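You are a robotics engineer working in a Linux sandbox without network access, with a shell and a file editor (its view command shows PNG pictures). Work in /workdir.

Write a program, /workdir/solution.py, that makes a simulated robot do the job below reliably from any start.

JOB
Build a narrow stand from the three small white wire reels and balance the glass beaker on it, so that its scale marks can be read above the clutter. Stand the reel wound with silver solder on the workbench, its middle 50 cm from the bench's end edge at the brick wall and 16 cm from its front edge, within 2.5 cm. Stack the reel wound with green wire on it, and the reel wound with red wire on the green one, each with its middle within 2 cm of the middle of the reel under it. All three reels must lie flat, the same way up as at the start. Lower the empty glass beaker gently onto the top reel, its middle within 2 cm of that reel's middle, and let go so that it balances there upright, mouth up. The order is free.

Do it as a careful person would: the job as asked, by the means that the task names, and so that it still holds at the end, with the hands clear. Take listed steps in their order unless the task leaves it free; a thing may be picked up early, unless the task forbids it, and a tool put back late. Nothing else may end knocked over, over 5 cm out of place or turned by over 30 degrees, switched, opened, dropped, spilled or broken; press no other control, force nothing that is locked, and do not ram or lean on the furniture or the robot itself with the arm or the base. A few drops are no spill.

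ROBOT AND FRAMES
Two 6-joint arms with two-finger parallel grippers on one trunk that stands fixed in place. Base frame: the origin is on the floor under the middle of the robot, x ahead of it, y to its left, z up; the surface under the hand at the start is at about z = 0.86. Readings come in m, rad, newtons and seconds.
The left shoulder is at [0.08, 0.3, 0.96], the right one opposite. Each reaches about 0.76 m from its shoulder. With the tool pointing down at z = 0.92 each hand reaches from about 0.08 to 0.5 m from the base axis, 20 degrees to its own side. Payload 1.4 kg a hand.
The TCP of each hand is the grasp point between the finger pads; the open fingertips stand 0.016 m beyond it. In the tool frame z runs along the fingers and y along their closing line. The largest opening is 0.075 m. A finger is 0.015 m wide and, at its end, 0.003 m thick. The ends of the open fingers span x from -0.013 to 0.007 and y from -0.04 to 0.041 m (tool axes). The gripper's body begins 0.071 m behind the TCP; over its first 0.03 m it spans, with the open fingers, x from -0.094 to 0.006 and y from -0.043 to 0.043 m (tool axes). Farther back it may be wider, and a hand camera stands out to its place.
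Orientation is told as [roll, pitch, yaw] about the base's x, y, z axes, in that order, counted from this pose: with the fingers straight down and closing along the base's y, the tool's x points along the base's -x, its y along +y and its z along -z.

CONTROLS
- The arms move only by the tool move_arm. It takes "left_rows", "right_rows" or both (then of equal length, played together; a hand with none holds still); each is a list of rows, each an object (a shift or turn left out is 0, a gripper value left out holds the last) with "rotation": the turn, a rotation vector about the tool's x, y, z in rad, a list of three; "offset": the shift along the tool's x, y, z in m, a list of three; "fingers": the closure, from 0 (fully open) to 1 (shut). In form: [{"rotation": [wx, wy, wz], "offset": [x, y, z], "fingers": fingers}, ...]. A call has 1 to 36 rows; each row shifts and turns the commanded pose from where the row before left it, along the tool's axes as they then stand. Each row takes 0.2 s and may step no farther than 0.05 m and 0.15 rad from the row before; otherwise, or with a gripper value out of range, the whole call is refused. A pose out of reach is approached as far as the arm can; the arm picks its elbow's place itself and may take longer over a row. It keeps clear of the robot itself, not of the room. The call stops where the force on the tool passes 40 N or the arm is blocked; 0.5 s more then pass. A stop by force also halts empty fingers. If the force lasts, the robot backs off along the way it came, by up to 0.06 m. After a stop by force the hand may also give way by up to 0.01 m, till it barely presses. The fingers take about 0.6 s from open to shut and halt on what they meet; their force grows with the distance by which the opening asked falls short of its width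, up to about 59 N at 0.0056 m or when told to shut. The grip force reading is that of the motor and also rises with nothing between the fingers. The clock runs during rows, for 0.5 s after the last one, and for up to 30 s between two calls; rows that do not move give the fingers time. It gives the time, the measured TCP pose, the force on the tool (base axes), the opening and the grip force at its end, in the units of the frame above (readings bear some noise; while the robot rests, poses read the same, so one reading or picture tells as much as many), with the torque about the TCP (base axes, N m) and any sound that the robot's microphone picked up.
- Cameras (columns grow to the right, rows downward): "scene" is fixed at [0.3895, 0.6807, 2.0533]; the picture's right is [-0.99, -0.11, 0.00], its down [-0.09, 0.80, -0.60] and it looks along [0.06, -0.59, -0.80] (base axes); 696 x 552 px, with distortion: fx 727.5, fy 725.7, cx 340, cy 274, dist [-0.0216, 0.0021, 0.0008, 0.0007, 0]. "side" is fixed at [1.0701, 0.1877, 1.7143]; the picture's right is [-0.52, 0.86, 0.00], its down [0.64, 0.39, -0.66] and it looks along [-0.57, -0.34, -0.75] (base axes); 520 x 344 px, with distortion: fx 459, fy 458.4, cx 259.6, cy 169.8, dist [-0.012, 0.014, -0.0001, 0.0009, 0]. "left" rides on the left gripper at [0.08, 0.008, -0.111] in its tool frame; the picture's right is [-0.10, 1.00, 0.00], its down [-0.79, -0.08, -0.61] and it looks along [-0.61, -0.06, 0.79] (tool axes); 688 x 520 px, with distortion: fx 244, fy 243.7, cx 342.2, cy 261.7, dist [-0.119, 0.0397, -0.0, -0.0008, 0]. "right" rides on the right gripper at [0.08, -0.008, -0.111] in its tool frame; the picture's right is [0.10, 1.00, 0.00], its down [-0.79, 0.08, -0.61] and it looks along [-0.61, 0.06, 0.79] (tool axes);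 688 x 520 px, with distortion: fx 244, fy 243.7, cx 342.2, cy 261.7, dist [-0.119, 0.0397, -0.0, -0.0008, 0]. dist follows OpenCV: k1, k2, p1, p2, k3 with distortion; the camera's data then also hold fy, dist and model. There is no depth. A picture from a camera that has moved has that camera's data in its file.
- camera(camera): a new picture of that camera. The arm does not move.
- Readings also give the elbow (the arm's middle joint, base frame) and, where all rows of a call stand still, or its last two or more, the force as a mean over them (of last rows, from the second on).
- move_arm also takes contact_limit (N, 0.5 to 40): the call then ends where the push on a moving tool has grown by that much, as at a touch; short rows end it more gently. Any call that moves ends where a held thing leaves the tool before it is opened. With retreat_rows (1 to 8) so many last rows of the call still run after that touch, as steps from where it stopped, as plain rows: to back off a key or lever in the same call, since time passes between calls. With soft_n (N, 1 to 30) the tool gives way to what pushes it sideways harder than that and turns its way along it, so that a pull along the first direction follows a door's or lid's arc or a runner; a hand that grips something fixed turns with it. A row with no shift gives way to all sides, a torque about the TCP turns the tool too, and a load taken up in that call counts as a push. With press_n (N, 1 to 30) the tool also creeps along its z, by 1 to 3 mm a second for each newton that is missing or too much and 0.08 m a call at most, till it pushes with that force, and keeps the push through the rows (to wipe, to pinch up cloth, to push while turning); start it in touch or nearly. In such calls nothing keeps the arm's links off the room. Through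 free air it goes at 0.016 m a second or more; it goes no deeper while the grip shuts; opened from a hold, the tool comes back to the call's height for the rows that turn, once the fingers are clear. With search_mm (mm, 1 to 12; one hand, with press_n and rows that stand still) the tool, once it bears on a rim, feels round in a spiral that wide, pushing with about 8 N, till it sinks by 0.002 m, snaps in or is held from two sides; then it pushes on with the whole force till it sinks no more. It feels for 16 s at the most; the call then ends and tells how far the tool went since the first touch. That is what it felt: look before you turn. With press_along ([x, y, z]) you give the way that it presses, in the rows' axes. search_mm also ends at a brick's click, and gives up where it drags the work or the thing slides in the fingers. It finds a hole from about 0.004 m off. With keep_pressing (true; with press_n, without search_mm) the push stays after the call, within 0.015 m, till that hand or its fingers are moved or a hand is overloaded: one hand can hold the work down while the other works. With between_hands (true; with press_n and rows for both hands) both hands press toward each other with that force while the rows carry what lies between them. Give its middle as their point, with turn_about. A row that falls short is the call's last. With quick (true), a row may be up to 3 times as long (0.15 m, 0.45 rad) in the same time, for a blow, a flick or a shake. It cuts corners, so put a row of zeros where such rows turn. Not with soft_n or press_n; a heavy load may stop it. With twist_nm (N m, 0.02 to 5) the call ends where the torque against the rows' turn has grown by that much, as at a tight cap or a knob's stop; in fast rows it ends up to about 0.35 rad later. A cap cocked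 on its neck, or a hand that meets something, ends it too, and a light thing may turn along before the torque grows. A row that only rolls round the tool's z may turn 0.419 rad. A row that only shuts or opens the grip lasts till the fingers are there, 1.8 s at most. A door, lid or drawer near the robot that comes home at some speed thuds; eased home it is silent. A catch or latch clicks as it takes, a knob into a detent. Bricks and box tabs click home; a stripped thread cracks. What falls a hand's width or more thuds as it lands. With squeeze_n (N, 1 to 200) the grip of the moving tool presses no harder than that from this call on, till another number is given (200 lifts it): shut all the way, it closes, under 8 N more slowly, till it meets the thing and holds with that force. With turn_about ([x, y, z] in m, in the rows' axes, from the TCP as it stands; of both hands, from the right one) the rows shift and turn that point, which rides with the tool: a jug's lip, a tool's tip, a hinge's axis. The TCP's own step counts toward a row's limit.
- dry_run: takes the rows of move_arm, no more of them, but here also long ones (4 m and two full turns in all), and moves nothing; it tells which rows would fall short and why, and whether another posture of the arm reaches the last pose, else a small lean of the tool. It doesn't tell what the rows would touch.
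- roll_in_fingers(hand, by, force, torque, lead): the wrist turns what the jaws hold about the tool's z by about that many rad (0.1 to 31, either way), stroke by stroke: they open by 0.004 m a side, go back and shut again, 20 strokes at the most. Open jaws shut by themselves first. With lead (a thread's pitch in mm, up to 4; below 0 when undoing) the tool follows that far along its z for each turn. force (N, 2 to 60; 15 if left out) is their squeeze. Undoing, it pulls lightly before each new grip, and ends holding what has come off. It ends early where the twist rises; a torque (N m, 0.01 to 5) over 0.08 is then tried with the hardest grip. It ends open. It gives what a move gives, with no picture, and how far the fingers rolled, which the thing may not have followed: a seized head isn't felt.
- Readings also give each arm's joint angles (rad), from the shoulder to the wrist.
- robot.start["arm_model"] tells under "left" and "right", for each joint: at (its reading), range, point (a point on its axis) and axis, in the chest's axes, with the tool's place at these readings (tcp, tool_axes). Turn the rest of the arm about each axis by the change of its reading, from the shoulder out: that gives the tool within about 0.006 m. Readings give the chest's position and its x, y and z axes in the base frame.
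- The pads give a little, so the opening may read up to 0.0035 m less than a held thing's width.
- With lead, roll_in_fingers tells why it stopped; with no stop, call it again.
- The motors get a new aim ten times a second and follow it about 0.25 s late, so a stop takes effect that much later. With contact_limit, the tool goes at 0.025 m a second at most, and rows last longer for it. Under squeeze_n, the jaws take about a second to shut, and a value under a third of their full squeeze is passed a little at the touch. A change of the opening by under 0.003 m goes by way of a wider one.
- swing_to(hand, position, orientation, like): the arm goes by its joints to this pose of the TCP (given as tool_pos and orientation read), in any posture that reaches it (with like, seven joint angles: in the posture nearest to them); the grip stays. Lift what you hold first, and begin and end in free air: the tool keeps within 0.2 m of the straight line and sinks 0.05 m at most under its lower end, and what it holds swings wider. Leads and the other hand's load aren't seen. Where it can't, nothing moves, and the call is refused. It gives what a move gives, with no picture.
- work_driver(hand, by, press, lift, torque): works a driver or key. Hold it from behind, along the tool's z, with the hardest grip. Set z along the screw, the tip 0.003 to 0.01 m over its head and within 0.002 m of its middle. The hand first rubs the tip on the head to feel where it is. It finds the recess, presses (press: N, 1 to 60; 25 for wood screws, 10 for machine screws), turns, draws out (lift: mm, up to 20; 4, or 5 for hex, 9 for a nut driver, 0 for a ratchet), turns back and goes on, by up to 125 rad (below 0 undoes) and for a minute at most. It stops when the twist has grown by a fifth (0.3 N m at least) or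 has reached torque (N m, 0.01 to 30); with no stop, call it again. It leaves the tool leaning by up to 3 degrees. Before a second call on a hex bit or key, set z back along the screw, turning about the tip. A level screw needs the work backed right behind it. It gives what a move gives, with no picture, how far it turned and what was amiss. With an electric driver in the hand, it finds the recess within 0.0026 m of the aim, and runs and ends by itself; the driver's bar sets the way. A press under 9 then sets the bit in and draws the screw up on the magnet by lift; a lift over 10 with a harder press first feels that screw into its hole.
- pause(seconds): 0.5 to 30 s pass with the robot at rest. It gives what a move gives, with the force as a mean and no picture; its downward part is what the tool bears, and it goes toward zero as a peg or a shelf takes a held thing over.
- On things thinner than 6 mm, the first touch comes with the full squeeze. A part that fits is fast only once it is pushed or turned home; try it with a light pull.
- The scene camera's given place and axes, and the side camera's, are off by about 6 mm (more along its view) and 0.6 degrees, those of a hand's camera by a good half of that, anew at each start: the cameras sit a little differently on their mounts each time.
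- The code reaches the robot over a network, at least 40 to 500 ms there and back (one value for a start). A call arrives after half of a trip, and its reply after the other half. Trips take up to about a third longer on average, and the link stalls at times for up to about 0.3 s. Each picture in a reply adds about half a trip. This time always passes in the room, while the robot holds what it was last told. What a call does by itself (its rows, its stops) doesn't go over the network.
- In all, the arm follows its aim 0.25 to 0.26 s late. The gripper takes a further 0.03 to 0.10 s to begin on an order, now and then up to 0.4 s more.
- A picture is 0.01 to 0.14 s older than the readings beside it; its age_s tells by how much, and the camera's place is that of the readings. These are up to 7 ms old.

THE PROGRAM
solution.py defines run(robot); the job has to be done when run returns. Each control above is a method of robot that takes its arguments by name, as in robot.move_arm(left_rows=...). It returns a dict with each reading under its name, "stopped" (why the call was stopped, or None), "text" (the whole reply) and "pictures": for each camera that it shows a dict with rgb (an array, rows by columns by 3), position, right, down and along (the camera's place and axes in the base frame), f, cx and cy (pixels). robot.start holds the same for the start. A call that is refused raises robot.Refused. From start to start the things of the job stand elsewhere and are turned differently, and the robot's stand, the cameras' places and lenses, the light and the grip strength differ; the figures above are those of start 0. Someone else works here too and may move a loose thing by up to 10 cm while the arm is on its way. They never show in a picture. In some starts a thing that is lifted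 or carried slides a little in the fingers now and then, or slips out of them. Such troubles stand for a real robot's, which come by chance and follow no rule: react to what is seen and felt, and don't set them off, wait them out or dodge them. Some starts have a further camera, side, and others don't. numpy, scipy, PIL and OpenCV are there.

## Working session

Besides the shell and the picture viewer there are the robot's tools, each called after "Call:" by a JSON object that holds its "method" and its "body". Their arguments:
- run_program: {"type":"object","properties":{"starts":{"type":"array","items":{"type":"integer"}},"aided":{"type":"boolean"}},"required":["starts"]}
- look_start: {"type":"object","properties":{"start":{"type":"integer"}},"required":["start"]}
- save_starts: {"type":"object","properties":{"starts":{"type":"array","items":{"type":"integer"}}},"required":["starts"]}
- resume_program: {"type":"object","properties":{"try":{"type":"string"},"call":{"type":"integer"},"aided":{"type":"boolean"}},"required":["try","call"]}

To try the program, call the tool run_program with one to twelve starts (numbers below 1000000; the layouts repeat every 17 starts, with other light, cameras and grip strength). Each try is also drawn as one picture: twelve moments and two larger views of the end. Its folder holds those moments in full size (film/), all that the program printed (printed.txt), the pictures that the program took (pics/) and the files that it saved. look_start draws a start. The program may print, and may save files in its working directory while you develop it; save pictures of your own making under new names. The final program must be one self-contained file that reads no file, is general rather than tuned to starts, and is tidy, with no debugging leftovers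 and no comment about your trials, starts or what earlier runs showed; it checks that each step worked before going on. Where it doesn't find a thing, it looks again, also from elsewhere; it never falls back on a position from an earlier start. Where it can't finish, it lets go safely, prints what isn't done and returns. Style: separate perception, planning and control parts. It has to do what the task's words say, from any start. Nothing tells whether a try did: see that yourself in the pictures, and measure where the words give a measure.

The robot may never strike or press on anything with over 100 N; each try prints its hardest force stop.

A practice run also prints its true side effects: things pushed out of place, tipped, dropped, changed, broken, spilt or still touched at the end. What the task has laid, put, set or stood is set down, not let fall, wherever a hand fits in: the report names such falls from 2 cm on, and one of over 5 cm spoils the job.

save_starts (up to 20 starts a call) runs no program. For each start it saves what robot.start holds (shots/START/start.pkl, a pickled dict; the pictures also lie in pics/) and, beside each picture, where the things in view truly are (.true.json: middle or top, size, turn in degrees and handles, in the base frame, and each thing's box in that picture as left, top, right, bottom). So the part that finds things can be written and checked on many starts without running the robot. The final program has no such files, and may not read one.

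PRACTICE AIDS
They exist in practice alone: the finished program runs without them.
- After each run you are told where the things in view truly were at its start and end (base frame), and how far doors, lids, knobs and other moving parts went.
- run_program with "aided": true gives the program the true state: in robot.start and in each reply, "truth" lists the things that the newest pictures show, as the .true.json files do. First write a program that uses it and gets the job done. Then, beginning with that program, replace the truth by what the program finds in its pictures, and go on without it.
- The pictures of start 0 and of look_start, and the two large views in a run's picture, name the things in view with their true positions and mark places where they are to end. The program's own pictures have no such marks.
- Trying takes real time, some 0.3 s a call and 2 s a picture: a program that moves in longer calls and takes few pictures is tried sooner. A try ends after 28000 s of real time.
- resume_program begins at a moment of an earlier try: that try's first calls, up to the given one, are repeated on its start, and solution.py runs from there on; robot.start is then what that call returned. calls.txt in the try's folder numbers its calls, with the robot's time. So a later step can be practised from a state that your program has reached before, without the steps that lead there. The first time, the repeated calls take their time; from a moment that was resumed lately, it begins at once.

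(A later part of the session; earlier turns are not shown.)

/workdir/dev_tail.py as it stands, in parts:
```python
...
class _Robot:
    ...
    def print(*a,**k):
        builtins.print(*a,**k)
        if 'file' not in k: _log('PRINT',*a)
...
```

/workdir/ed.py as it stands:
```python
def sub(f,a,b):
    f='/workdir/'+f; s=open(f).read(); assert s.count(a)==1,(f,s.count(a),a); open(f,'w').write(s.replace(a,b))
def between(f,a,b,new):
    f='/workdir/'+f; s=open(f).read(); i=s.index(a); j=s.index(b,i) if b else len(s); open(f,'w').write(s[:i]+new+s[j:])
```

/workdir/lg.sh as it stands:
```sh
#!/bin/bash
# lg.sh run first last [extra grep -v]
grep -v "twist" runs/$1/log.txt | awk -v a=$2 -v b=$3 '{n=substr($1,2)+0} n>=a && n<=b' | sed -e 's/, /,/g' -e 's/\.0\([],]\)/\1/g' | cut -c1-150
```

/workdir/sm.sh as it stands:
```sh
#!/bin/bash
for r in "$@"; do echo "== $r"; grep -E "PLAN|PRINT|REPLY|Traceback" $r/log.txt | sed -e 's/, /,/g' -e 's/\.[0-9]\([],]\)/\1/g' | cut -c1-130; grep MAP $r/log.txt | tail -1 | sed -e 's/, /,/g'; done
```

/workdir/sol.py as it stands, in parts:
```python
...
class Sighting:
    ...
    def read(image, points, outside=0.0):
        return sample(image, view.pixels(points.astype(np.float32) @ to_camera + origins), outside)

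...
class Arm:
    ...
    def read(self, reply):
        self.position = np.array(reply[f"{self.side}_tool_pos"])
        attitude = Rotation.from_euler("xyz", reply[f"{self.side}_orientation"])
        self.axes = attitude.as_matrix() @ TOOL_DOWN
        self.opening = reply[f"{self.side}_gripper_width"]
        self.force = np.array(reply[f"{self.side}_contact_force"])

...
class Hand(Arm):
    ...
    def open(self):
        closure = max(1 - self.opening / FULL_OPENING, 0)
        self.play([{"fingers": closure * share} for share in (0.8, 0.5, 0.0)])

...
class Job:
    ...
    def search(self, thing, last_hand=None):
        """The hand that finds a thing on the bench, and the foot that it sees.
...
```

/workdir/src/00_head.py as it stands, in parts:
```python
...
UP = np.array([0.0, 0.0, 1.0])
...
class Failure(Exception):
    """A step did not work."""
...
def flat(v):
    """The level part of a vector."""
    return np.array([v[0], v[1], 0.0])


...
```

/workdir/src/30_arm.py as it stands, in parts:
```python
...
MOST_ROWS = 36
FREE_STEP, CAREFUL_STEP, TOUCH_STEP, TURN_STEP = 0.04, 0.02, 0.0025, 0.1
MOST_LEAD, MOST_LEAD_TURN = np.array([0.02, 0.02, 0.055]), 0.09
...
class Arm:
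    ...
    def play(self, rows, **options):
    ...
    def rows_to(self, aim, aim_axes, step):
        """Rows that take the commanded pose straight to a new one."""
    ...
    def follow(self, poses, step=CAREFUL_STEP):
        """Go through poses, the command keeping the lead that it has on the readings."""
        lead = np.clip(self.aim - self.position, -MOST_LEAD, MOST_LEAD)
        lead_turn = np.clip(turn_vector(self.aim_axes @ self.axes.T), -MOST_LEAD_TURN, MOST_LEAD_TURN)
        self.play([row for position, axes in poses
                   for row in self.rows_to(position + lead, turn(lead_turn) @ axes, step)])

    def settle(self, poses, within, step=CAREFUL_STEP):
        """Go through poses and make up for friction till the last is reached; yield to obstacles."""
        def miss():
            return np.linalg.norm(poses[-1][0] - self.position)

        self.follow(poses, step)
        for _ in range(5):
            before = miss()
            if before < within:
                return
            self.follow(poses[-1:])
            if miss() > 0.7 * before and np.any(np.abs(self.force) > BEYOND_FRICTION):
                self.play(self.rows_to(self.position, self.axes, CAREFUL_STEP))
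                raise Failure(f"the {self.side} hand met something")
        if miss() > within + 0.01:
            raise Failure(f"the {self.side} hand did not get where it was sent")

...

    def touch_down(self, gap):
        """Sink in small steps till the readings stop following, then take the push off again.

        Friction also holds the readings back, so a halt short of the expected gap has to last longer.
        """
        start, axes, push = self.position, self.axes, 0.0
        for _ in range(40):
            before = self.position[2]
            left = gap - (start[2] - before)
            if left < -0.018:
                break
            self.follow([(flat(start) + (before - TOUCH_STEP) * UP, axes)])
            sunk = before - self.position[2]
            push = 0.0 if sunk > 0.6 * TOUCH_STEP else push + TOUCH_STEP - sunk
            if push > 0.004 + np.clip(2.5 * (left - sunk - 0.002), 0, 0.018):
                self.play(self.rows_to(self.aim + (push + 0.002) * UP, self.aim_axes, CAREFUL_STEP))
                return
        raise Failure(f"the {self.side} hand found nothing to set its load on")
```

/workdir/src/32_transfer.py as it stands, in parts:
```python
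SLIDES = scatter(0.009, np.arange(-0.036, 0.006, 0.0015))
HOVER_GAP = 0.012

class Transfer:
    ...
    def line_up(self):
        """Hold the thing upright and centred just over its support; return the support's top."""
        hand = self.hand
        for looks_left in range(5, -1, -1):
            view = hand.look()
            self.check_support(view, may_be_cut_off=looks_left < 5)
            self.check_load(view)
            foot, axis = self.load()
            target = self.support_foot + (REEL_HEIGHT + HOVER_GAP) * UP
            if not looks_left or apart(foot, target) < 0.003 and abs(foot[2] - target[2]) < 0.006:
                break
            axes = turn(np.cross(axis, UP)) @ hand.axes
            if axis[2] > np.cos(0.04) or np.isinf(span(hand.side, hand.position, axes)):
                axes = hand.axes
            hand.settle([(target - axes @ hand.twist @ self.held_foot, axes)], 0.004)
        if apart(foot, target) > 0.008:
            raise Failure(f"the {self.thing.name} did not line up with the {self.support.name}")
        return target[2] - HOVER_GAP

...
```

```bash
cd /workdir && cat > t_touch2.py <<'E'
import glob,re,sys,numpy as np
for r in sorted(sum((glob.glob(g) for g in sys.argv[2:]),[])):
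    td=0
    for l in open(r+'/log.txt'):
        m=re.search(r'fit (\w+) .* err (\[.*?\]) z (\S+) tilt (\d+) H',l)
        if m: th,z,tilt=m[1],float(m[3]),int(m[4]); zr=None
        if '>convey' in l: lu=False
        if '>line_up' in l: lu=True
        if '>put_back' in l: lu=None
        m=re.search(r'^\[(\d+) .*mv \w \d+ (\[.*?\]) lead (\[.*?\]) (\[.*?\]) F (\[.*?\])',l)
        if m:
            cur=(eval(m[2]),eval(m[3]),eval(m[5]),int(m[1]))
            if td==1: seq.append(cur)
            if td==2:
                td=0
                if lu is not None:
                    gap=z-({'gre':28,'red':56,'bea':84}[th] if lu else 0)
                    g=[gap-(seq[0][0][2]-c[0][2]) for c in seq+[cur]]
                    if g[-2]>float(sys.argv[1]): print(r[5:],seq[0][3],th,lu,' '.join('%.1f/%.0f'%(a,c[1][2]) for a,c in zip(g,seq+[cur])))
        if '>touch_down' in l: td=1; seq=[cur]
        if '>withdraw' in l and td: td=2
E
python3 t_touch2.py 2 'runs/017*' 'runs/013*'; echo; python3 t_touch2.py -9 'runs/017_start11[012]'
```

```text
013_start102 283 bea True 10.0/14 7.7/14 5.5/14 5.3/11 3.6/11 2.9/9 2.0/7 1.9/5 2.3/12 11.3/3
013_start103 168 bea False 29.0/3 26.2/3 21.1/6 16.0/8 14.5/7 14.4/5 8.1/9 8.9/5 8.0/4 10.5/8 14.4/4
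013_start103 319 bea True 15.0/18 11.4/19 10.3/18 5.0/21 4.5/19 3.0/18 3.0/15 3.1/12 0.4/13 1.4/9 -0.7/9 -0.3/6 -0.5/4 2.9/7 6.6/4
013_start105 267 bea True 14.0/9 12.1/9 9.9/8 9.1/7 6.9/6 6.2/5 4.7/4 3.5/2 3.0/0 3.1/8 6.5/5
013_start106 104 gre True 13.0/16 13.2/13 14.0/10 10.4/11 10.2/9 9.7/7 8.8/5 8.7/3 7.4/2 6.9/-0 5.4/-1 13.4/5 17.3/1
013_start106 160 red True 11.0/11 7.8/12 8.7/9 7.2/8 5.7/7 5.7/4 6.0/1 5.1/-0 5.1/-3 4.1/-4 9.5/4 12.3/2
017_start100 202 red True 6.0/12 3.8/12 4.1/9 2.7/8 2.4/6 2.5/3 15.6/1 16.8/-0
017_start110 100 gre True 8.0/14 7.6/12 7.8/9 5.0/9 5.2/7 4.7/5 3.9/3 3.8/0 9.3/6 9.6/6
017_start112 267 bea True 7.0/20 0.4/24 0.6/22 2.7/17 13.2/16 10.0/19
017_start113 221 bea True 10.0/26 10.8/23 11.2/20 7.8/21 7.4/19 5.5/18 5.1/16 2.7/16 0.1/16 1.0/13 1.0/10 5.3/14 2.9/16
017_start114 208 bea True 10.0/23 10.4/20 10.5/18 8.5/17 8.4/15 10.6/10 9.8/8 9.4/6 8.0/5 7.2/3 6.4/2 17.8/8 22.6/3
017_start115 211 bea True 10.0/20 10.2/17 6.0/19 3.9/18 2.3/18 0.7/17 -0.5/15 -0.6/13 -1.2/11 5.8/12 15.7/2
017_start116 213 bea True 6.0/12 3.8/12 4.0/9 0.4/10 0.5/8 1.2/4 7.4/6 10.4/3

017_start110 49 sol False 21.0/-2 20.9/-4 16.4/-2 16.0/-4 7.0/2 6.9/-0 6.9/-3 1.1/1 -0.5/-0 0.6/-4 -0.2/-6 0.1/2 0.2/1
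017_start110 100 gre True 8.0/14 7.6/12 7.8/9 5.0/9 5.2/7 4.7/5 3.9/3 3.8/0 9.3/6 9.6/6
017_start110 148 red True 12.0/13 11.4/11 9.0/11 9.6/8 9.2/5 9.2/3 9.2/0 8.9/-2 6.5/-2 3.0/-1 3.0/-3 -1.1/-2 -1.2/-4 -1.3/-7 -1.1/-0 -1.2/0
017_start110 210 bea True 14.0/5 14.5/2 6.4/7 6.2/5 7.3/1 2.2/4 -0.3/4 -1.8/3 -1.7/0 -1.8/-2 -1.8/5 -2.0/5
017_start111 53 sol False 14.0/16 14.6/12 13.7/11 12.9/9 13.3/6 12.5/4 12.1/2 11.8/0 10.2/-1 10.1/-3 7.8/-3 6.0/-4 1.1/-2 -0.9/-2 -1.0/-4 -1.3/-7 -0.9/-0 -0.8/-1
017_start111 110 gre True 7.0/3 7.5/0 6.7/-2 5.6/-3 4.4/-4 1.7/-4 -1.1/-4 -1.2/-6 -1.2/-9 -1.0/-2 -1.5/-1
017_start111 160 red True 9.0/11 9.4/8 7.4/8 7.9/5 8.3/2 6.9/1 6.8/-2 4.4/-2 2.7/-3 -0.3/-2 -0.6/-4 -0.7/-7 -0.5/-0 -2.2/1
017_start111 227 bea True 10.0/7 6.2/8 4.3/7 4.7/4 3.8/3 0.5/4 -0.1/2 -0.5/-0 -0.6/-3 -0.7/6 0.0/5
017_start112 49 sol False 20.0/18 20.1/15 20.8/12 20.1/10 18.8/9 20.0/5 18.5/4 17.1/3 14.1/3 9.6/5 11.1/1 8.1/2 4.4/3 3.5/2 -1.3/4 2.0/-2 -0.9/-2 -1.6/-3 -1.5/-6 -1.5/0 -2.7/2
017_start112 110 gre True 10.0/1 6.7/2 6.1/0 6.5/-3 4.0/-3 0.1/-1 -0.1/-4 -0.4/-6 -0.2/0 -1.2/2
017_start112 151 red False 19.0/12 17.6/11 17.5/9 17.1/7 16.7/5 16.7/2 16.4/0 15.1/-1 11.4/0 11.5/-2 10.4/-4 8.5/-4 5.3/-4 1.4/-2 -1.2/-2 -0.8/-5 -0.9/-8 -0.3/-1 -1.6/0
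017_start112 208 red True 14.0/-2 12.9/-3 10.8/-3 6.1/-1 5.5/-3 4.0/-4 0.5/-3 0.3/-5 0.4/-8 0.8/-2 -0.6/-0
017_start112 267 bea True 7.0/20 0.4/24 0.6/22 2.7/17 13.2/16 10.0/19
```

```bash
cd /workdir && cp -r src src_v017 && python3 - <<'E'
from ed import *
between('src/30_arm.py','    def touch_down(self, gap):',None,'''    def sink_to(self, floor):
        """Sink in small steps till the readings stop following; return how far the command went on.

        Friction also holds the readings back, so a halt above the expected floor has to last longer.
        """
        start, axes = self.position, self.axes
        lowest, push = start[2], 0.0
        for _ in range(50):
            self.follow([(flat(start) + (self.position[2] - TOUCH_STEP) * UP, axes)])
            sunk = max(lowest - self.position[2], 0.0)
            lowest, push = lowest - sunk, max(push + TOUCH_STEP - 2.5 * sunk, 0.0)
            if lowest < floor - 0.018:
                break
            if push > 0.006 + np.clip(5 * (self.position[2] - floor), 0, 0.014):
                return push
        raise Failure(f"the {self.side} hand found nothing to set its load on")

    def touch_down(self, gap):
        """Set the load on what lies a gap below it and ease the push, without lifting it again."""
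        push = self.sink_to(self.position[2] - gap)
        floor = self.position[2]
        self.play(self.rows_to(self.aim + 0.6 * push * UP, self.aim_axes, TOUCH_STEP / 2))
        if self.position[2] > floor + 0.0015:
            self.sink_to(floor)


''')
sub('src/30_arm.py','''            self.follow(poses[-1:])
''','''            self.follow(poses[-1:], min(step, CAREFUL_STEP))
''')
sub('src/30_arm.py','FREE_STEP, CAREFUL_STEP, TOUCH_STEP, TURN_STEP = 0.04, 0.02, 0.0025, 0.1','FREE_STEP, CAREFUL_STEP, FINE_STEP, TOUCH_STEP, TURN_STEP = 0.04, 0.02, 0.006, 0.0025, 0.1')
sub('src/32_transfer.py','self.held_foot, axes)], 0.004)','self.held_foot, axes)], 0.004, FINE_STEP)')
sub('src/32_transfer.py','HOVER_GAP = 0.012','HOVER_GAP = 0.014')
E
./build.sh run; python3 -c "import solution"
```

```text
(no output)
```

Call:
{"method": "run_program", "body": {"starts": [117,118,119,120,121,122,123,124], "aided": true}}

```text
start 117: the program ran to its end; ended at 356 s after 292 calls; force stops 0; side effects: none; picture: runs/018_start117/film.png
truly, at the start (base frame, m): solder reel middle [0.635, -0.192, 0.874], turned -44.0 degrees; workbench right end top [0.63, -0.22, 0.86], turned -90.0 degrees; green wire reel middle [0.549, -0.172, 0.874], turned -57.0 degrees; red wire reel middle [0.571, 0.172, 0.874], turned 127.0 degrees; lab beaker middle [0.715, 0.225, 0.907], turned -147.0 degrees; vice jaw middle [0.395, -0.42, 0.93], slid to 0.0 (shut 0.0, open 0.08); vice screw bar middle [0.32, -0.42, 0.906], turned to 0.0 degrees (shut 0.0, open 200.0); parts scale tare button middle [0.729, -0.315, 0.879], slid to -0.0 (shut 0.0, open 0.002); control cable middle [0.767, 0.423, 0.863]; cell tester middle [0.765, -0.095, 0.871], turned -90.0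 degrees; connector box middle [0.802, 0.341, 0.88], turned -85.0 degrees; test button middle [0.785, -0.122, 0.884], slid to -0.0 (shut 0.0, open 0.003); hook down button middle [0.742, 0.52, 0.903], slid to -0.0 (shut 0.0, open 0.003); copper wire coil middle [0.753, 0.082, 0.862], turned 90.0 degrees; brass wire coil middle [0.73, 0.044, 0.862], turned 130.0 degrees; hook up button middle [0.742, 0.55, 0.903], slid to -0.0 (shut 0.0, open 0.003)
truly, at the end (base frame, m): solder reel middle [0.602, -0.058, 0.874], turned -30.0 degrees; workbench right end top [0.63, -0.22, 0.86], turned -90.0 degrees; green wire reel middle [0.604, -0.056, 0.902], turned -48.0 degrees; red wire reel middle [0.607, -0.059, 0.93], turned 99.0 degrees; lab beaker middle [0.609, -0.058, 0.991], turned -174.0 degrees; vice screw bar middle [0.32, -0.42, 0.906], turned to 0.0 degrees (shut 0.0, open 200.0); vice jaw middle [0.395, -0.42, 0.93], slid to 0.0 (shut 0.0, open 0.08)
truly, parts that move: vice jaw slides from 0 (shut) to 80 (open) mm: 0 at the start, 0 to 0 on the way, 0 at the end; vice screw bar turns from 0 (shut) to 200 (open) degrees: 0 at the start, 0 to 0 on the way, 0 at the end; parts scale tare button slides from 0 (shut) to 2 (open) mm: -0 at the start, -0 to -0 on the way, -0 at the end; test button slides from 0 (shut) to 3 (open) mm: -0 at the start, -0 to -0 on the way, -0 at the end; hook down button slides from 0 (shut) to 3 (open) mm: -0 at the start, -0 to -0 on the way, -0 at the end; hook up button slides from 0 (shut) to 3 (open) mm: -0 at the start, -0 to -0 on the way, -0 at the end; crane boom turns from 0 (shut) to 360 (open) degrees: -0 at the start, -0 to -0 on the way, -0 at the end; winch drum turns from -587 (shut) to 928 (open) degrees: 0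 at the start, 0 to 0 on the way, 0 at the end
Done: the three reels are stacked and the beaker stands on them.
calls 292 time 355.5 cpu 59

start 118: the program ran to its end; ended at 426 s after 293 calls; force stops 0; side effects: none; picture: runs/018_start118/film.png
truly, at the start (base frame, m): solder reel middle [0.597, -0.324, 0.874], turned 170.0 degrees; workbench right end top [0.58, -0.32, 0.86], turned -90.0 degrees; green wire reel middle [0.494, -0.295, 0.874], turned -57.0 degrees; red wire reel middle [0.51, 0.088, 0.874], turned -3.0 degrees; lab beaker middle [0.535, 0.003, 0.907], turned -94.0 degrees; vice jaw middle [0.345, -0.52, 0.93], slid to 0.0 (shut 0.0, open 0.08); vice screw bar middle [0.27, -0.52, 0.906], turned to 0.0 degrees (shut 0.0, open 200.0); parts scale tare button middle [0.679, -0.415, 0.879], slid to -0.0 (shut 0.0, open 0.002); control cable middle [0.717, 0.323, 0.863]; cell tester middle [0.715, -0.195, 0.871], turned -90.0 degrees; test button middle [0.735, -0.222, 0.884], slid to -0.0 (shut 0.0, open 0.003); swing right button middle [0.692, 0.494, 0.903], slid to -0.0 (shut 0.0, open 0.003); crane controller middle [0.708, 0.472, 0.88], turned -90.0 degrees; swing left button middle [0.692, 0.524, 0.903], slid to -0.0 (shut 0.0, open 0.003); parts scale middle [0.765, -0.36, 0.869], turned -90.0 degrees; brass wire coil middle [0.68, -0.056, 0.862], turned 130.0 degrees
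truly, at the end (base frame, m): solder reel middle [0.552, -0.149, 0.874], turned -167.0 degrees; workbench right end top [0.58, -0.32, 0.86], turned -90.0 degrees; green wire reel middle [0.556, -0.147, 0.902], turned -41.0 degrees; red wire reel middle [0.558, -0.149, 0.93], turned -27.0 degrees; lab beaker middle [0.561, -0.151, 0.991], turned -104.0 degrees; vice jaw middle [0.345, -0.52, 0.93], slid to 0.0 (shut 0.0, open 0.08); vice screw bar middle [0.27, -0.52, 0.906], turned to 0.0 degrees (shut 0.0, open 200.0); parts scale tare button middle [0.679, -0.415, 0.879], slid to -0.0 (shut 0.0, open 0.002); hook down button middle [0.692, 0.42, 0.903], slid to -0.0 (shut 0.0, open 0.003); hook up button middle [0.692, 0.45, 0.903], slid to -0.0 (shut 0.0, open 0.003)
truly, parts that move: vice jaw slides from 0 (shut) to 80 (open) mm: 0 at the start, 0 to 0 on the way, 0 at the end; vice screw bar turns from 0 (shut) to 200 (open) degrees: 0 at the start, 0 to 0 on the way, 0 at the end; parts scale tare button slides from 0 (shut) to 2 (open) mm: -0 at the start, -0 to -0 on the way, -0 at the end; test button slides from 0 (shut) to 3 (open) mm: -0 at the start, -0 to -0 on the way, -0 at the end; swing right button slides from 0 (shut) to 3 (open) mm: -0 at the start, -0 to -0 on the way, -0 at the end; swing left button slides from 0 (shut) to 3 (open) mm: -0 at the start, -0 to -0 on the way, -0 at the end; hoist line slides from -44 (shut) to 69 (open) mm: 0 at the start, 0 to 0 on the way, 0 at the end; crane hook turns from -100 (shut) to 100 (open) degrees: -0 at the start, -0 to -0 on the way, -0 at the end
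Done: the three reels are stacked and the beaker stands on them.
calls 293 time 424.6 cpu 64

start 119: the program ran to its end; ended at 376 s after 312 calls; force stops 0; side effects: none; picture: runs/018_start119/film.png
truly, at the start (base frame, m): solder reel middle [0.589, -0.263, 0.874], turned 95.0 degrees; workbench right end top [0.58, -0.27, 0.86], turned -90.0 degrees; green wire reel middle [0.509, -0.265, 0.874], turned 23.0 degrees; red wire reel middle [0.53, 0.087, 0.874], turned 154.0 degrees; lab beaker middle [0.63, 0.143, 0.907], turned -177.0 degrees; vice jaw middle [0.345, -0.47, 0.93], slid to 0.0 (shut 0.0, open 0.08); vice screw bar middle [0.27, -0.47, 0.906], turned to 0.0 degrees (shut 0.0, open 200.0); parts scale tare button middle [0.679, -0.365, 0.879], slid to -0.0 (shut 0.0, open 0.002); control cable middle [0.717, 0.373, 0.863]; hook down button middle [0.692, 0.47, 0.903], slid to -0.0 (shut 0.0, open 0.003); cell tester middle [0.715, -0.145, 0.871], turned -90.0 degrees; hook up button middle [0.692, 0.5, 0.903], slid to -0.0 (shut 0.0, open 0.003); connector box middle [0.752, 0.291, 0.88], turned -85.0 degrees; test button middle [0.735, -0.172, 0.884], slid to -0.0 (shut 0.0, open 0.003); parts scale middle [0.765, -0.31, 0.869], turned -90.0 degrees; speed dial middle [0.727, 0.475, 0.907], turned to -0.0 degrees (shut -60.0, open 60.0)
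truly, at the end (base frame, m): solder reel middle [0.557, -0.094, 0.874], turned 114.0 degrees; workbench right end top [0.58, -0.27, 0.86], turned -90.0 degrees; green wire reel middle [0.559, -0.092, 0.902], turned 41.0 degrees; red wire reel middle [0.564, -0.093, 0.93], turned 136.0 degrees; lab beaker middle [0.57, -0.099, 0.991], turned 161.0 degrees; vice jaw middle [0.345, -0.47, 0.93], slid to 0.0 (shut 0.0, open 0.08); vice screw bar middle [0.27, -0.47, 0.906], turned to 0.0 degrees (shut 0.0, open 200.0); parts scale tare button middle [0.679, -0.365, 0.879], slid to -0.0 (shut 0.0, open 0.002)
truly, parts that move: vice jaw slides from 0 (shut) to 80 (open) mm: 0 at the start, 0 to 0 on the way, 0 at the end; vice screw bar turns from 0 (shut) to 200 (open) degrees: 0 at the start, 0 to 0 on the way, 0 at the end; parts scale tare button slides from 0 (shut) to 2 (open) mm: -0 at the start, -0 to -0 on the way, -0 at the end; hook down button slides from 0 (shut) to 3 (open) mm: -0 at the start, -0 to -0 on the way, -0 at the end; hook up button slides from 0 (shut) to 3 (open) mm: -0 at the start, -0 to -0 on the way, -0 at the end; test button slides from 0 (shut) to 3 (open) mm: -0 at the start, -0 to -0 on the way, -0 at the end; speed dial turns from -60 (shut) to 60 (open) degrees: -0 at the start, -0 to -0 on the way, -0 at the end; crane boom turns from 0 (shut) to 360 (open) degrees: -0 at the start, -0 to -0 on the way, -0 at the end
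Looking again: the beaker is no longer where it was.
Done: the three reels are stacked and the beaker stands on them.
calls 312 time 375.9 cpu 64

start 120: the program ran to its end; ended at 390 s after 337 calls; force stops 0; side effects: none; picture: runs/018_start120/film.png
truly, at the start (base frame, m): solder reel middle [0.604, -0.218, 0.874], turned -95.0 degrees; workbench right end top [0.58, -0.27, 0.86], turned -90.0 degrees; green wire reel middle [0.53, -0.243, 0.874], turned -84.0 degrees; red wire reel middle [0.526, 0.168, 0.874], turned 162.0 degrees; lab beaker middle [0.498, 0.064, 0.907], turned 76.0 degrees; vice jaw middle [0.345, -0.47, 0.93], slid to 0.0 (shut 0.0, open 0.08); vice screw bar middle [0.27, -0.47, 0.906], turned to 0.0 degrees (shut 0.0, open 200.0); parts scale tare button middle [0.679, -0.365, 0.879], slid to -0.0 (shut 0.0, open 0.002); control cable middle [0.717, 0.373, 0.863]; hook down button middle [0.692, 0.47, 0.903], slid to -0.0 (shut 0.0, open 0.003); connector box middle [0.752, 0.291, 0.88], turned -85.0 degrees; hook up button middle [0.692, 0.5, 0.903], slid to -0.0 (shut 0.0, open 0.003); cell tester middle [0.715, -0.145, 0.871], turned -90.0 degrees; test button middle [0.735, -0.172, 0.884], slid to -0.0 (shut 0.0, open 0.003); parts scale middle [0.765, -0.31, 0.869], turned -90.0 degrees; speed dial middle [0.727, 0.475, 0.907], turned to -0.0 degrees (shut -60.0, open 60.0)
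truly, at the end (base frame, m): solder reel middle [0.552, -0.099, 0.874], turned -81.0 degrees; workbench right end top [0.58, -0.27, 0.86], turned -90.0 degrees; green wire reel middle [0.553, -0.095, 0.902], turned -69.0 degrees; red wire reel middle [0.553, -0.098, 0.93], turned 137.0 degrees; lab beaker middle [0.552, -0.098, 0.991], turned 75.0 degrees; vice jaw middle [0.345, -0.47, 0.93], slid to 0.0 (shut 0.0, open 0.08); vice screw bar middle [0.27, -0.47, 0.906], turned to 0.0 degrees (shut 0.0, open 200.0); parts scale tare button middle [0.679, -0.365, 0.879], slid to -0.0 (shut 0.0, open 0.002)
truly, parts that move: vice jaw slides from 0 (shut) to 80 (open) mm: 0 at the start, 0 to 0 on the way, 0 at the end; vice screw bar turns from 0 (shut) to 200 (open) degrees: 0 at the start, 0 to 0 on the way, 0 at the end; parts scale tare button slides from 0 (shut) to 2 (open) mm: -0 at the start, -0 to -0 on the way, -0 at the end; hook down button slides from 0 (shut) to 3 (open) mm: -0 at the start, -0 to -0 on the way, -0 at the end; hook up button slides from 0 (shut) to 3 (open) mm: -0 at the start, -0 to -0 on the way, -0 at the end; test button slides from 0 (shut) to 3 (open) mm: -0 at the start, -0 to -0 on the way, -0 at the end; speed dial turns from -60 (shut) to 60 (open) degrees: -0 at the start, -0 to -0 on the way, -0 at the end; crane hook turns from -100 (shut) to 100 (open) degrees: -0 at the start, -0 to -0 on the way, -0 at the end
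Done: the three reels are stacked and the beaker stands on them.
calls 337 time 390.1 cpu 70

start 121: the program ran to its end; ended at 371 s after 238 calls; force stops 0; side effects: none; picture: runs/018_start121/film.png
truly, at the start (base frame, m): solder reel middle [0.63, -0.232, 0.874], turned 174.0 degrees; workbench right end top [0.63, -0.27, 0.86], turned -90.0 degrees; green wire reel middle [0.539, -0.206, 0.874], turned 30.0 degrees; red wire reel middle [0.557, 0.089, 0.874], turned -121.0 degrees; lab beaker middle [0.658, 0.159, 0.907], turned -116.0 degrees; vice jaw middle [0.395, -0.47, 0.93], slid to 0.0 (shut 0.0, open 0.08); vice screw bar middle [0.32, -0.47, 0.906], turned to 0.0 degrees (shut 0.0, open 200.0); parts scale tare button middle [0.729, -0.365, 0.879], slid to -0.0 (shut 0.0, open 0.002); control cable middle [0.767, 0.373, 0.863]; hook down button middle [0.742, 0.47, 0.903], slid to -0.0 (shut 0.0, open 0.003); hook up button middle [0.742, 0.5, 0.903], slid to -0.0 (shut 0.0, open 0.003); connector box middle [0.802, 0.291, 0.88], turned -85.0 degrees; cell tester middle [0.765, -0.145, 0.871], turned -90.0 degrees; test button middle [0.785, -0.172, 0.884], slid to -0.0 (shut 0.0, open 0.003); speed dial middle [0.777, 0.475, 0.907], turned to -0.0 degrees (shut -60.0, open 60.0); parts scale middle [0.815, -0.31, 0.869], turned -90.0 degrees
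truly, at the end (base frame, m): solder reel middle [0.604, -0.099, 0.874], turned -173.0 degrees; workbench right end top [0.63, -0.27, 0.86], turned -90.0 degrees; green wire reel middle [0.606, -0.098, 0.902], turned 39.0 degrees; red wire reel middle [0.611, -0.099, 0.93], turned -138.0 degrees; lab beaker middle [0.609, -0.099, 0.991], turned -146.0 degrees; vice screw bar middle [0.32, -0.47, 0.906], turned to 0.0 degrees (shut 0.0, open 200.0); vice jaw middle [0.395, -0.47, 0.93], slid to 0.0 (shut 0.0, open 0.08)
truly, parts that move: vice jaw slides from 0 (shut) to 80 (open) mm: 0 at the start, 0 to 0 on the way, 0 at the end; vice screw bar turns from 0 (shut) to 200 (open) degrees: 0 at the start, 0 to 0 on the way, 0 at the end; parts scale tare button slides from 0 (shut) to 2 (open) mm: -0 at the start, -0 to -0 on the way, -0 at the end; hook down button slides from 0 (shut) to 3 (open) mm: -0 at the start, -0 to -0 on the way, -0 at the end; hook up button slides from 0 (shut) to 3 (open) mm: -0 at the start, -0 to -0 on the way, -0 at the end; test button slides from 0 (shut) to 3 (open) mm: -0 at the start, -0 to -0 on the way, -0 at the end; speed dial turns from -60 (shut) to 60 (open) degrees: -0 at the start, -0 to -0 on the way, -0 at the end; crane hook turns from -100 (shut) to 100 (open) degrees: -0 at the start, -0 to -0 on the way, -0 at the end
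Done: the three reels are stacked and the beaker stands on them.
calls 238 time 369.8 cpu 55

start 122: the program ran to its end; ended at 292 s after 240 calls; force stops 0; side effects: none; picture: runs/018_start122/film.png
truly, at the start (base frame, m): solder reel middle [0.594, -0.329, 0.874], turned 50.0 degrees; workbench right end top [0.58, -0.32, 0.86], turned -90.0 degrees; green wire reel middle [0.504, -0.323, 0.874], turned 135.0 degrees; red wire reel middle [0.526, 0.039, 0.874], turned -177.0 degrees; lab beaker middle [0.692, 0.07, 0.907], turned 163.0 degrees; vice jaw middle [0.345, -0.52, 0.93], slid to 0.0 (shut 0.0, open 0.08); vice screw bar middle [0.27, -0.52, 0.906], turned to 0.0 degrees (shut 0.0, open 200.0); parts scale tare button middle [0.679, -0.415, 0.879], slid to -0.0 (shut 0.0, open 0.002); control cable middle [0.717, 0.323, 0.863]; hook up button middle [0.692, 0.45, 0.903], slid to -0.0 (shut 0.0, open 0.003); cell tester middle [0.715, -0.195, 0.871], turned -90.0 degrees; test button middle [0.735, -0.222, 0.884], slid to -0.0 (shut 0.0, open 0.003); swing right button middle [0.692, 0.494, 0.903], slid to -0.0 (shut 0.0, open 0.003); speed dial middle [0.727, 0.425, 0.907], turned to -0.0 degrees (shut -60.0, open 60.0); crane controller middle [0.708, 0.472, 0.88], turned -90.0 degrees; connector box middle [0.752, 0.241, 0.88], turned -85.0 degrees
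truly, at the end (base frame, m): solder reel middle [0.556, -0.149, 0.874], turned 70.0 degrees; workbench right end top [0.58, -0.32, 0.86], turned -90.0 degrees; green wire reel middle [0.557, -0.147, 0.902], turned 169.0 degrees; red wire reel middle [0.558, -0.148, 0.93], turned 163.0 degrees; lab beaker middle [0.558, -0.15, 0.991], turned 141.0 degrees; vice jaw middle [0.345, -0.52, 0.93], slid to 0.0 (shut 0.0, open 0.08); vice screw bar middle [0.27, -0.52, 0.906], turned to 0.0 degrees (shut 0.0, open 200.0); parts scale tare button middle [0.679, -0.415, 0.879], slid to -0.0 (shut 0.0, open 0.002); hook up button middle [0.692, 0.45, 0.903], slid to -0.0 (shut 0.0, open 0.003)
truly, parts that move: vice jaw slides from 0 (shut) to 80 (open) mm: 0 at the start, 0 to 0 on the way, 0 at the end; vice screw bar turns from 0 (shut) to 200 (open) degrees: 0 at the start, 0 to 0 on the way, 0 at the end; parts scale tare button slides from 0 (shut) to 2 (open) mm: -0 at the start, -0 to -0 on the way, -0 at the end; hook up button slides from 0 (shut) to 3 (open) mm: -0 at the start, -0 to -0 on the way, -0 at the end; test button slides from 0 (shut) to 3 (open) mm: -0 at the start, -0 to -0 on the way, -0 at the end; swing right button slides from 0 (shut) to 3 (open) mm: -0 at the start, -0 to -0 on the way, -0 at the end; speed dial turns from -60 (shut) to 60 (open) degrees: -0 at the start, -0 to -0 on the way, -0 at the end; hoist line slides from -44 (shut) to 69 (open) mm: 0 at the start, 0 to 0 on the way, 0 at the end
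Done: the three reels are stacked and the beaker stands on them.
calls 240 time 291.6 cpu 52

start 123: the program ran to its end; ended at 556 s after 367 calls; force stops 0; side effects: none; picture: runs/018_start123/film.png
truly, at the start (base frame, m): solder reel middle [0.639, -0.291, 0.874], turned 21.0 degrees; workbench right end top [0.63, -0.32, 0.86], turned -90.0 degrees; green wire reel middle [0.539, -0.293, 0.874], turned 129.0 degrees; red wire reel middle [0.541, 0.041, 0.874], turned 88.0 degrees; lab beaker middle [0.714, 0.115, 0.907], turned -60.0 degrees; vice jaw middle [0.395, -0.52, 0.93], slid to 0.0 (shut 0.0, open 0.08); vice screw bar middle [0.32, -0.52, 0.906], turned to 0.0 degrees (shut 0.0, open 200.0); parts scale tare button middle [0.729, -0.415, 0.879], slid to -0.0 (shut 0.0, open 0.002); control cable middle [0.767, 0.323, 0.863]; hook up button middle [0.742, 0.45, 0.903], slid to -0.0 (shut 0.0, open 0.003); cell tester middle [0.765, -0.195, 0.871], turned -90.0 degrees; test button middle [0.785, -0.222, 0.884], slid to -0.0 (shut 0.0, open 0.003); swing right button middle [0.742, 0.494, 0.903], slid to -0.0 (shut 0.0, open 0.003); crane controller middle [0.758, 0.472, 0.88], turned -90.0 degrees; speed dial middle [0.777, 0.425, 0.907], turned to -0.0 degrees (shut -60.0, open 60.0); connector box middle [0.802, 0.241, 0.88], turned -85.0 degrees
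truly, at the end (base frame, m): solder reel middle [0.602, -0.154, 0.874], turned 70.0 degrees; workbench right end top [0.63, -0.32, 0.86], turned -90.0 degrees; green wire reel middle [0.602, -0.154, 0.902], turned 144.0 degrees; red wire reel middle [0.603, -0.155, 0.93], turned 69.0 degrees; lab beaker middle [0.608, -0.154, 0.991], turned -96.0 degrees; vice screw bar middle [0.32, -0.52, 0.906], turned to 0.0 degrees (shut 0.0, open 200.0); vice jaw middle [0.395, -0.52, 0.93], slid to 0.0 (shut 0.0, open 0.08)
truly, parts that move: vice jaw slides from 0 (shut) to 80 (open) mm: 0 at the start, 0 to 0 on the way, 0 at the end; vice screw bar turns from 0 (shut) to 200 (open) degrees: 0 at the start, 0 to 0 on the way, 0 at the end; parts scale tare button slides from 0 (shut) to 2 (open) mm: -0 at the start, -0 to -0 on the way, -0 at the end; hook up button slides from 0 (shut) to 3 (open) mm: -0 at the start, -0 to -0 on the way, -0 at the end; test button slides from 0 (shut) to 3 (open) mm: -0 at the start, -0 to -0 on the way, -0 at the end; swing right button slides from 0 (shut) to 3 (open) mm: -0 at the start, -0 to -0 on the way, -0 at the end; speed dial turns from -60 (shut) to 60 (open) degrees: -0 at the start, -0 to -0 on the way, -0 at the end; crane boom turns from 0 (shut) to 360 (open) degrees: -0 at the start, -0 to -0 on the way, -0 at the end
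Looking again: the beaker is no longer where it was.
Looking again: the beaker slid in the fingers.
Done: the three reels are stacked and the beaker stands on them.
calls 367 time 554.5 cpu 84

start 124: the program ran to its end; ended at 295 s after 246 calls; force stops 0; side effects: none; picture: runs/018_start124/film.png
truly, at the start (base frame, m): solder reel middle [0.596, -0.225, 0.874], turned -131.0 degrees; workbench right end top [0.58, -0.27, 0.86], turned -90.0 degrees; green wire reel middle [0.497, -0.247, 0.874], turned -37.0 degrees; red wire reel middle [0.477, 0.05, 0.874], turned 83.0 degrees; lab beaker middle [0.54, 0.159, 0.907], turned -62.0 degrees; vice jaw middle [0.345, -0.47, 0.93], slid to 0.0 (shut 0.0, open 0.08); vice screw bar middle [0.27, -0.47, 0.906], turned to 0.0 degrees (shut 0.0, open 200.0); parts scale tare button middle [0.679, -0.365, 0.879], slid to -0.0 (shut 0.0, open 0.002); control cable middle [0.717, 0.373, 0.863]; hook down button middle [0.692, 0.47, 0.903], slid to -0.0 (shut 0.0, open 0.003); connector box middle [0.752, 0.291, 0.88], turned -85.0 degrees; cell tester middle [0.715, -0.145, 0.871], turned -90.0 degrees; hook up button middle [0.692, 0.5, 0.903], slid to -0.0 (shut 0.0, open 0.003); test button middle [0.735, -0.172, 0.884], slid to -0.0 (shut 0.0, open 0.003); parts scale middle [0.765, -0.31, 0.869], turned -90.0 degrees; speed dial middle [0.727, 0.475, 0.907], turned to -0.0 degrees (shut -60.0, open 60.0)
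truly, at the end (base frame, m): solder reel middle [0.556, -0.101, 0.874], turned -117.0 degrees; workbench right end top [0.58, -0.27, 0.86], turned -90.0 degrees; green wire reel middle [0.556, -0.1, 0.902], turned -22.0 degrees; red wire reel middle [0.558, -0.101, 0.93], turned 63.0 degrees; lab beaker middle [0.557, -0.098, 0.991], turned -84.0 degrees; vice jaw middle [0.345, -0.47, 0.93], slid to 0.0 (shut 0.0, open 0.08); vice screw bar middle [0.27, -0.47, 0.906], turned to 0.0 degrees (shut 0.0, open 200.0); parts scale tare button middle [0.679, -0.365, 0.879], slid to -0.0 (shut 0.0, open 0.002); hook down button middle [0.692, 0.47, 0.903], slid to -0.0 (shut 0.0, open 0.003)
truly, parts that move: vice jaw slides from 0 (shut) to 80 (open) mm: 0 at the start, 0 to 0 on the way, 0 at the end; vice screw bar turns from 0 (shut) to 200 (open) degrees: 0 at the start, 0 to 0 on the way, 0 at the end; parts scale tare button slides from 0 (shut) to 2 (open) mm: -0 at the start, -0 to -0 on the way, -0 at the end; hook down button slides from 0 (shut) to 3 (open) mm: -0 at the start, -0 to -0 on the way, -0 at the end; hook up button slides from 0 (shut) to 3 (open) mm: -0 at the start, -0 to -0 on the way, -0 at the end; test button slides from 0 (shut) to 3 (open) mm: -0 at the start, -0 to -0 on the way, -0 at the end; speed dial turns from -60 (shut) to 60 (open) degrees: -0 at the start, -0 to -0 on the way, -0 at the end; crane hook turns from -100 (shut) to 100 (open) degrees: -0 at the start, -0 to -0 on the way, -0 at the end
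Done: the three reels are stacked and the beaker stands on them.
calls 246 time 294.8 cpu 51
```

```bash
cd /workdir; python3 t_touch.py 'runs/018*'; python3 t_dip.py 'runs/018*'; python3 t_touch2.py 1 'runs/018*'; ./sm.sh runs/018_start123 runs/018_start120
```

```text
bench 14
   gap [13.  13.6 19.  20.7 23. ]
   left [-2.7 -2.4 -1.5 -0.6 -0.4]
   lead_at_low [-18.3 -17.4 -10.6  -5.6  -4.8]
   relief_rise [0.1 0.1 0.2 0.5 0.7]
   open_rise [-3.4 -2.4 -0.9  0.4  0.7]
   drift [0.4 0.8 1.6 3.2 4.2]
   open_drift [0.3 0.4 2.2 5.3 6.9]
   steps [14.  15.3 20.  21.  24. ]
   release [-0. -0. -0. -1. -1. -1. -1. -1. -2. -2. -2. -2.]
reel 16
   gap [ 9.  10.  12.  13.5 15. ]
   left [-2.1 -1.8 -0.9 -0.4  0.4]
   lead_at_low [-16.1 -13.4 -11.4  -9.8   5.8]
   relief_rise [-0.2 -0.1  0.1  0.4  0.4]
   open_rise [-5.5 -5.4 -3.3  0.5  0.8]
   drift [0.6 1.4 2.8 3.4 4.6]
   open_drift [0.5 0.8 4.6 8.7 9.2]
   steps [ 9.  11.5 16.  18.  18. ]
   release [ 0. -0. -0. -0. -0. -0. -1. -1. -1. -1. -1. -1.]
beaker 8
   gap [11.  11.  11.  13.9 16. ]
   left [-1.9 -1.8 -1.  -0.2  0. ]
   lead_at_low [-5.5 -5.  -2.3  3.2  4.8]
   relief_rise [-0.4 -0.1  0.2  0.8  1.4]
   open_rise [-1.9 -0.6  0.4  1.2  1.3]
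   drift [0.  0.4 1.7 2.7 3. ]
   open_drift [0.1 0.1 0.5 0.9 1.5]
   steps [ 8.   9.4 12.5 15.3 16. ]
   release [ 0.  0.  0. -1. -1. -1. -2. -2.]
reel low 45 [-1.  1.  6. 19.]
reel c 32 [ 0.  8. 21. 28.]
reel l 17 [ 1.  1.  3. 11.]
 gap est - true [-0.2  0.   1.   1.2  2.4] xy [0.9 1.9 4.3]
beaker low 26 [-1.  0.  9. 20.]
beaker c 9 [26. 26. 26. 30.]
beaker l 14 [ 2.  3.  6. 11.]
 gap est - true [-1.2 -1.1  0.2  1.5  2.4] xy [3.  4.6 5.2]
== runs/018_start123
[28 59] PLAN solder reel right 46.0 [-30,0] [643,-291,860] [606,-148,860] 0.38
[86 146] PLAN green reel right 40.0 [0,0] [544,-293,860] [606,-155,888] 0.87
[146 230] PLAN red reel right 46.0 [0,0] [546,39,860] [607,-154,916] 1.03
[207 313] PLAN beaker left 68.0 [0,0] [719,111,860] [599,-8,860] 0.29
[212 327] PRINT Looking again: the beaker is no longer where it was.
[219 341] PLAN beaker left 52.0 [0,0] [644,176,860] [584,-23,860] 0.23
[251 389] PRINT Looking again: the beaker slid in the fingers.
[259 405] PLAN beaker left 58.0 [0,0] [647,117,860] [627,-2,860] 0.14
[305 469] PLAN beaker right 58.0 [0,0] [633,-5,860] [607,-156,944] 0.66
[367 554] PRINT Done: the three reels are stacked and the beaker stands on them.
[367 554] MAP 4 [('bea',[0.5,-0.0]),('red',[5.2,3.9]),('gre',[4.5,3.1]),('sol',[3.1,0.0])] off [[6.5,2.1,-7.1],[-1.7,2.0,11.4]] miss [6.0,3.3,1.7,2.9] true [[0.0,0.0],[1.0,-1.0],[5.0,1.0]]
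== runs/018_start120
[28 46] PLAN solder reel right 40.0 [0,0] [612,-217,860] [558,-95,860] 0.29
[77 105] PLAN green reel right 40.0 [0,0] [540,-240,860] [558,-100,888] 0.85
[127 157] PLAN beaker left 52.0 [0,0] [505,63,860] [645,203,860] 0.24
[181 222] PLAN red reel left 40.0 [0,0] [532,164,860] [552,44,860] 0.13
[224 271] PLAN red reel right 46.0 [0,0] [557,48,860] [561,-94,916] 0.92
[279 328] PLAN beaker left 63.0 [0,0] [648,199,860] [561,-98,944] 0.72
[337 390] PRINT Done: the three reels are stacked and the beaker stands on them.
[337 390] MAP 4 [('bea',[6.0,0.6]),('red',[6.8,0.6]),('gre',[6.7,-0.2]),('sol',[6.7,0.1])] off [[-1.9,1.5,2.3],[-0.9,5.5,6.8]] miss [3.1,3.9,2.3,1.8] true [[1.0,4.0],[0.0,-3.0],[-1.0,0.0]]
```

```bash
cd /workdir && ./lg.sh 018_start123 228 252; python3 - <<'E'
import sys; sys.argv=['x','runs/018*']
exec(open('t_dip.py').read())
print([x for x in R if x[2]<5])
E
```

```text
[228 357]    fit bea m0.63 d [1,0.4,-0.4] ax [-1.1,0.3] err [8.7,-3,-7.7] z 0.0 tilt 0 
[229 359]   mv l 2 [645.3,176.6,913.8] lead [0.7,-1.2,-5.4] [0.1,0.8,-0.2] F [-10,2.4,-1.8] w 75.0
[230 359]    fit bea m0.69 d [-0.4,1,1.4] ax [0,-0.2] err [7.2,-1.6,-7] z 0.0 tilt 0 
[230 359] >take
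[231 362]   mv l 1 [646.4,176.8,914] lead [-0.4,-1.4,-5.6] [0.1,0.8,-0.3] F [-4.4,0.7,-0.1] w 68.5
[232 362]    fit bea m0.61 d [-1,-0.9,0.7] ax [1.2,-0.3] err [6.2,-1.7,-6.3] z 0.0 tilt 0 
[232 362] >convey
[233 364]   mv l 1 [641.7,178.1,918] lead [5.4,-1.9,9.7] [-0.3,-1.4,-0.1] F [-4.1,1.9,-2.6] w 68.5
[234 365]   mv l 1 [646.7,176.8,927.8] lead [5.8,-0.9,15.3] [-0.4,-2.4,-0] F [-2.6,0.4,-3.5] w 68.5
[235 365]    fit bea m0.37 d [0,-0,0] ax [2.3,-0.5] err [5.5,-0.9,-4.5] z 12.0 tilt 1 F
[235 365]    fit bea m0.66 d [0.1,-0,-2.4] ax [2.2,-0.5] err [5.6,-0.9,-7] z 12.0 tilt 1 H
[236 368]   mv l 7 [649.4,118.8,946.9] lead [3.6,-1.7,4.2] [-0.2,-1.2,-0.1] F [-4,1.4,-2.3] w 68.5
[237 369]   mv l 1 [649,117.3,944.4] lead [1.5,-1.3,-4.3] [0.2,-0.1,-0.2] F [-2.7,1.5,0.4] w 68.5
[238 370]   mv l 1 [649,117.1,944.1] lead [-0.6,-0.8,-12.5] [0.5,1,-0.1] F [-3,1.1,2] w 68.5
[239 372]   mv l 1 [650,117,943.9] lead [-3.7,-0.1,-20.5] [0.8,2.2,-0.1] F [-4.2,2.9,1.7] w 68.5
[240 373]   mv l 1 [650.8,116.7,943.6] lead [-7.6,0.9,-28.3] [1.2,3.3,-0.1] F [-6.8,2.8,3.5] w 68.5
[241 374]   mv l 1 [650.6,116.6,943.4] lead [-11.3,2,-35.8] [1.5,4.5,-0.1] F [-1.3,1.6,5] w 68.5
[242 374]    fit bea m0.21 d [0,0,0] ax [-0.1,-0.2] err [10.1,-4.5,21.8] z -1.0 tilt 2 F
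[242 374]    fit bea m0.45 d [-4.2,1.9,-30.2] ax [2.4,1] err [5.9,-2.7,-8.4] z -1.0 tilt 2 H
[242 374] >put_back
[242 374] >touch_down
[243 376]   mv l 1 [652.3,116.3,943.1] lead [-13,2.3,-38] [1.7,5.1,-0.2] F [0.5,0.2,5.9] w 68.5
[244 377]   mv l 1 [653.3,115.8,942.9] lead [-15.9,2.8,-40.3] [1.8,6,-0.4] F [-0.2,0.9,5.4] w 68.2
[245 379]   mv l 1 [653.1,115.8,942.7] lead [-18.6,3.4,-42.6] [2.3,6.6,-0.4] F [3.2,-0.2,5.3] w 68.2
[246 380]   mv l 1 [652.9,115.7,942.5] lead [-21.1,4,-44.9] [2.6,7.1,-0.5] F [2.7,-0.1,7.2] w 68.2
[247 382]   mv l 4 [652.9,115.6,942.7] lead [-21.1,4.1,-40.9] [2.6,7.1,-0.5] F [2.3,0.2,5.2] w 68.2
[247 382] >withdraw
[248 384]   mv l 3 [637.4,120.9,914.7] lead [-5.6,-1.2,-12.9] [0.8,1.8,-0.5] F [-1.2,1.3,1.8] w 75.0
[249 386]   mv l 4 [579.2,137.7,894.5] lead [0.1,-1.7,7.3] [-0,-0.9,-0.3] F [7.3,-2.2,-0.1] w 75.0
[250 387]   mv l 2 [582.7,136.6,911.1] lead [2.3,-1.1,10.9] [-0.3,-1.3,-0.2] F [1.8,0.2,-1.4] w 75.0
[251 389]   mv l 3 [581.6,137.1,961] lead [0.8,0.4,9.6] [-0.3,-0.6,0] F [0.8,-1.2,-2.5] w 75.0
[251 389] PRINT Looking again: the beaker slid in the fingers.
[251 389] >inspect_stack
[252 390]   mv l 3 [582.2,135.6,1042.4] lead [0.2,1.9,7.2] [-0.5,-0.5,-0.1] F [-3.3,1.1,-2.8] w 75.0
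reel low 45 [-1.  1.  6. 19.]
reel c 32 [ 0.  8. 21. 28.]
reel l 17 [ 1.  1.  3. 11.]
 gap est - true [-0.2  0.   1.   1.2  2.4] xy [0.9 1.9 4.3]
beaker low 26 [-1.  0.  9. 20.]
beaker c 9 [26. 26. 26. 30.]
beaker l 14 [ 2.  3.  6. 11.]
 gap est - true [-1.2 -1.1  0.2  1.5  2.4] xy [3.  4.6 5.2]
[(False, 'l', 3.099999999999909, '018_start117', 211), (False, 'low', -0.7999999999999545, '018_start119', 49), (False, 'l', 4.2999999999999545, '018_start119', 156), (False, 'low', 2.5, '018_start119', 202), (False, 'l', 0.8999999999999773, '018_start121', 158), (True, 'low', 1.6000000000000227, '018_start121', 210), (False, 'l', 4.100000000000023, '018_start122', 111), (False, 'low', 0.7999999999999545, '018_start123', 50), (False, 'l', 2.2999999999999545, '018_start123', 118), (False, 'low', 2.7000000000000455, '018_start123', 169), (False, 'c', 0.5, '018_start123', 177), (True, 'low', -1.0, '018_start123', 241), (True, 'l', 1.8000000000000682, '018_start123', 343)]
```

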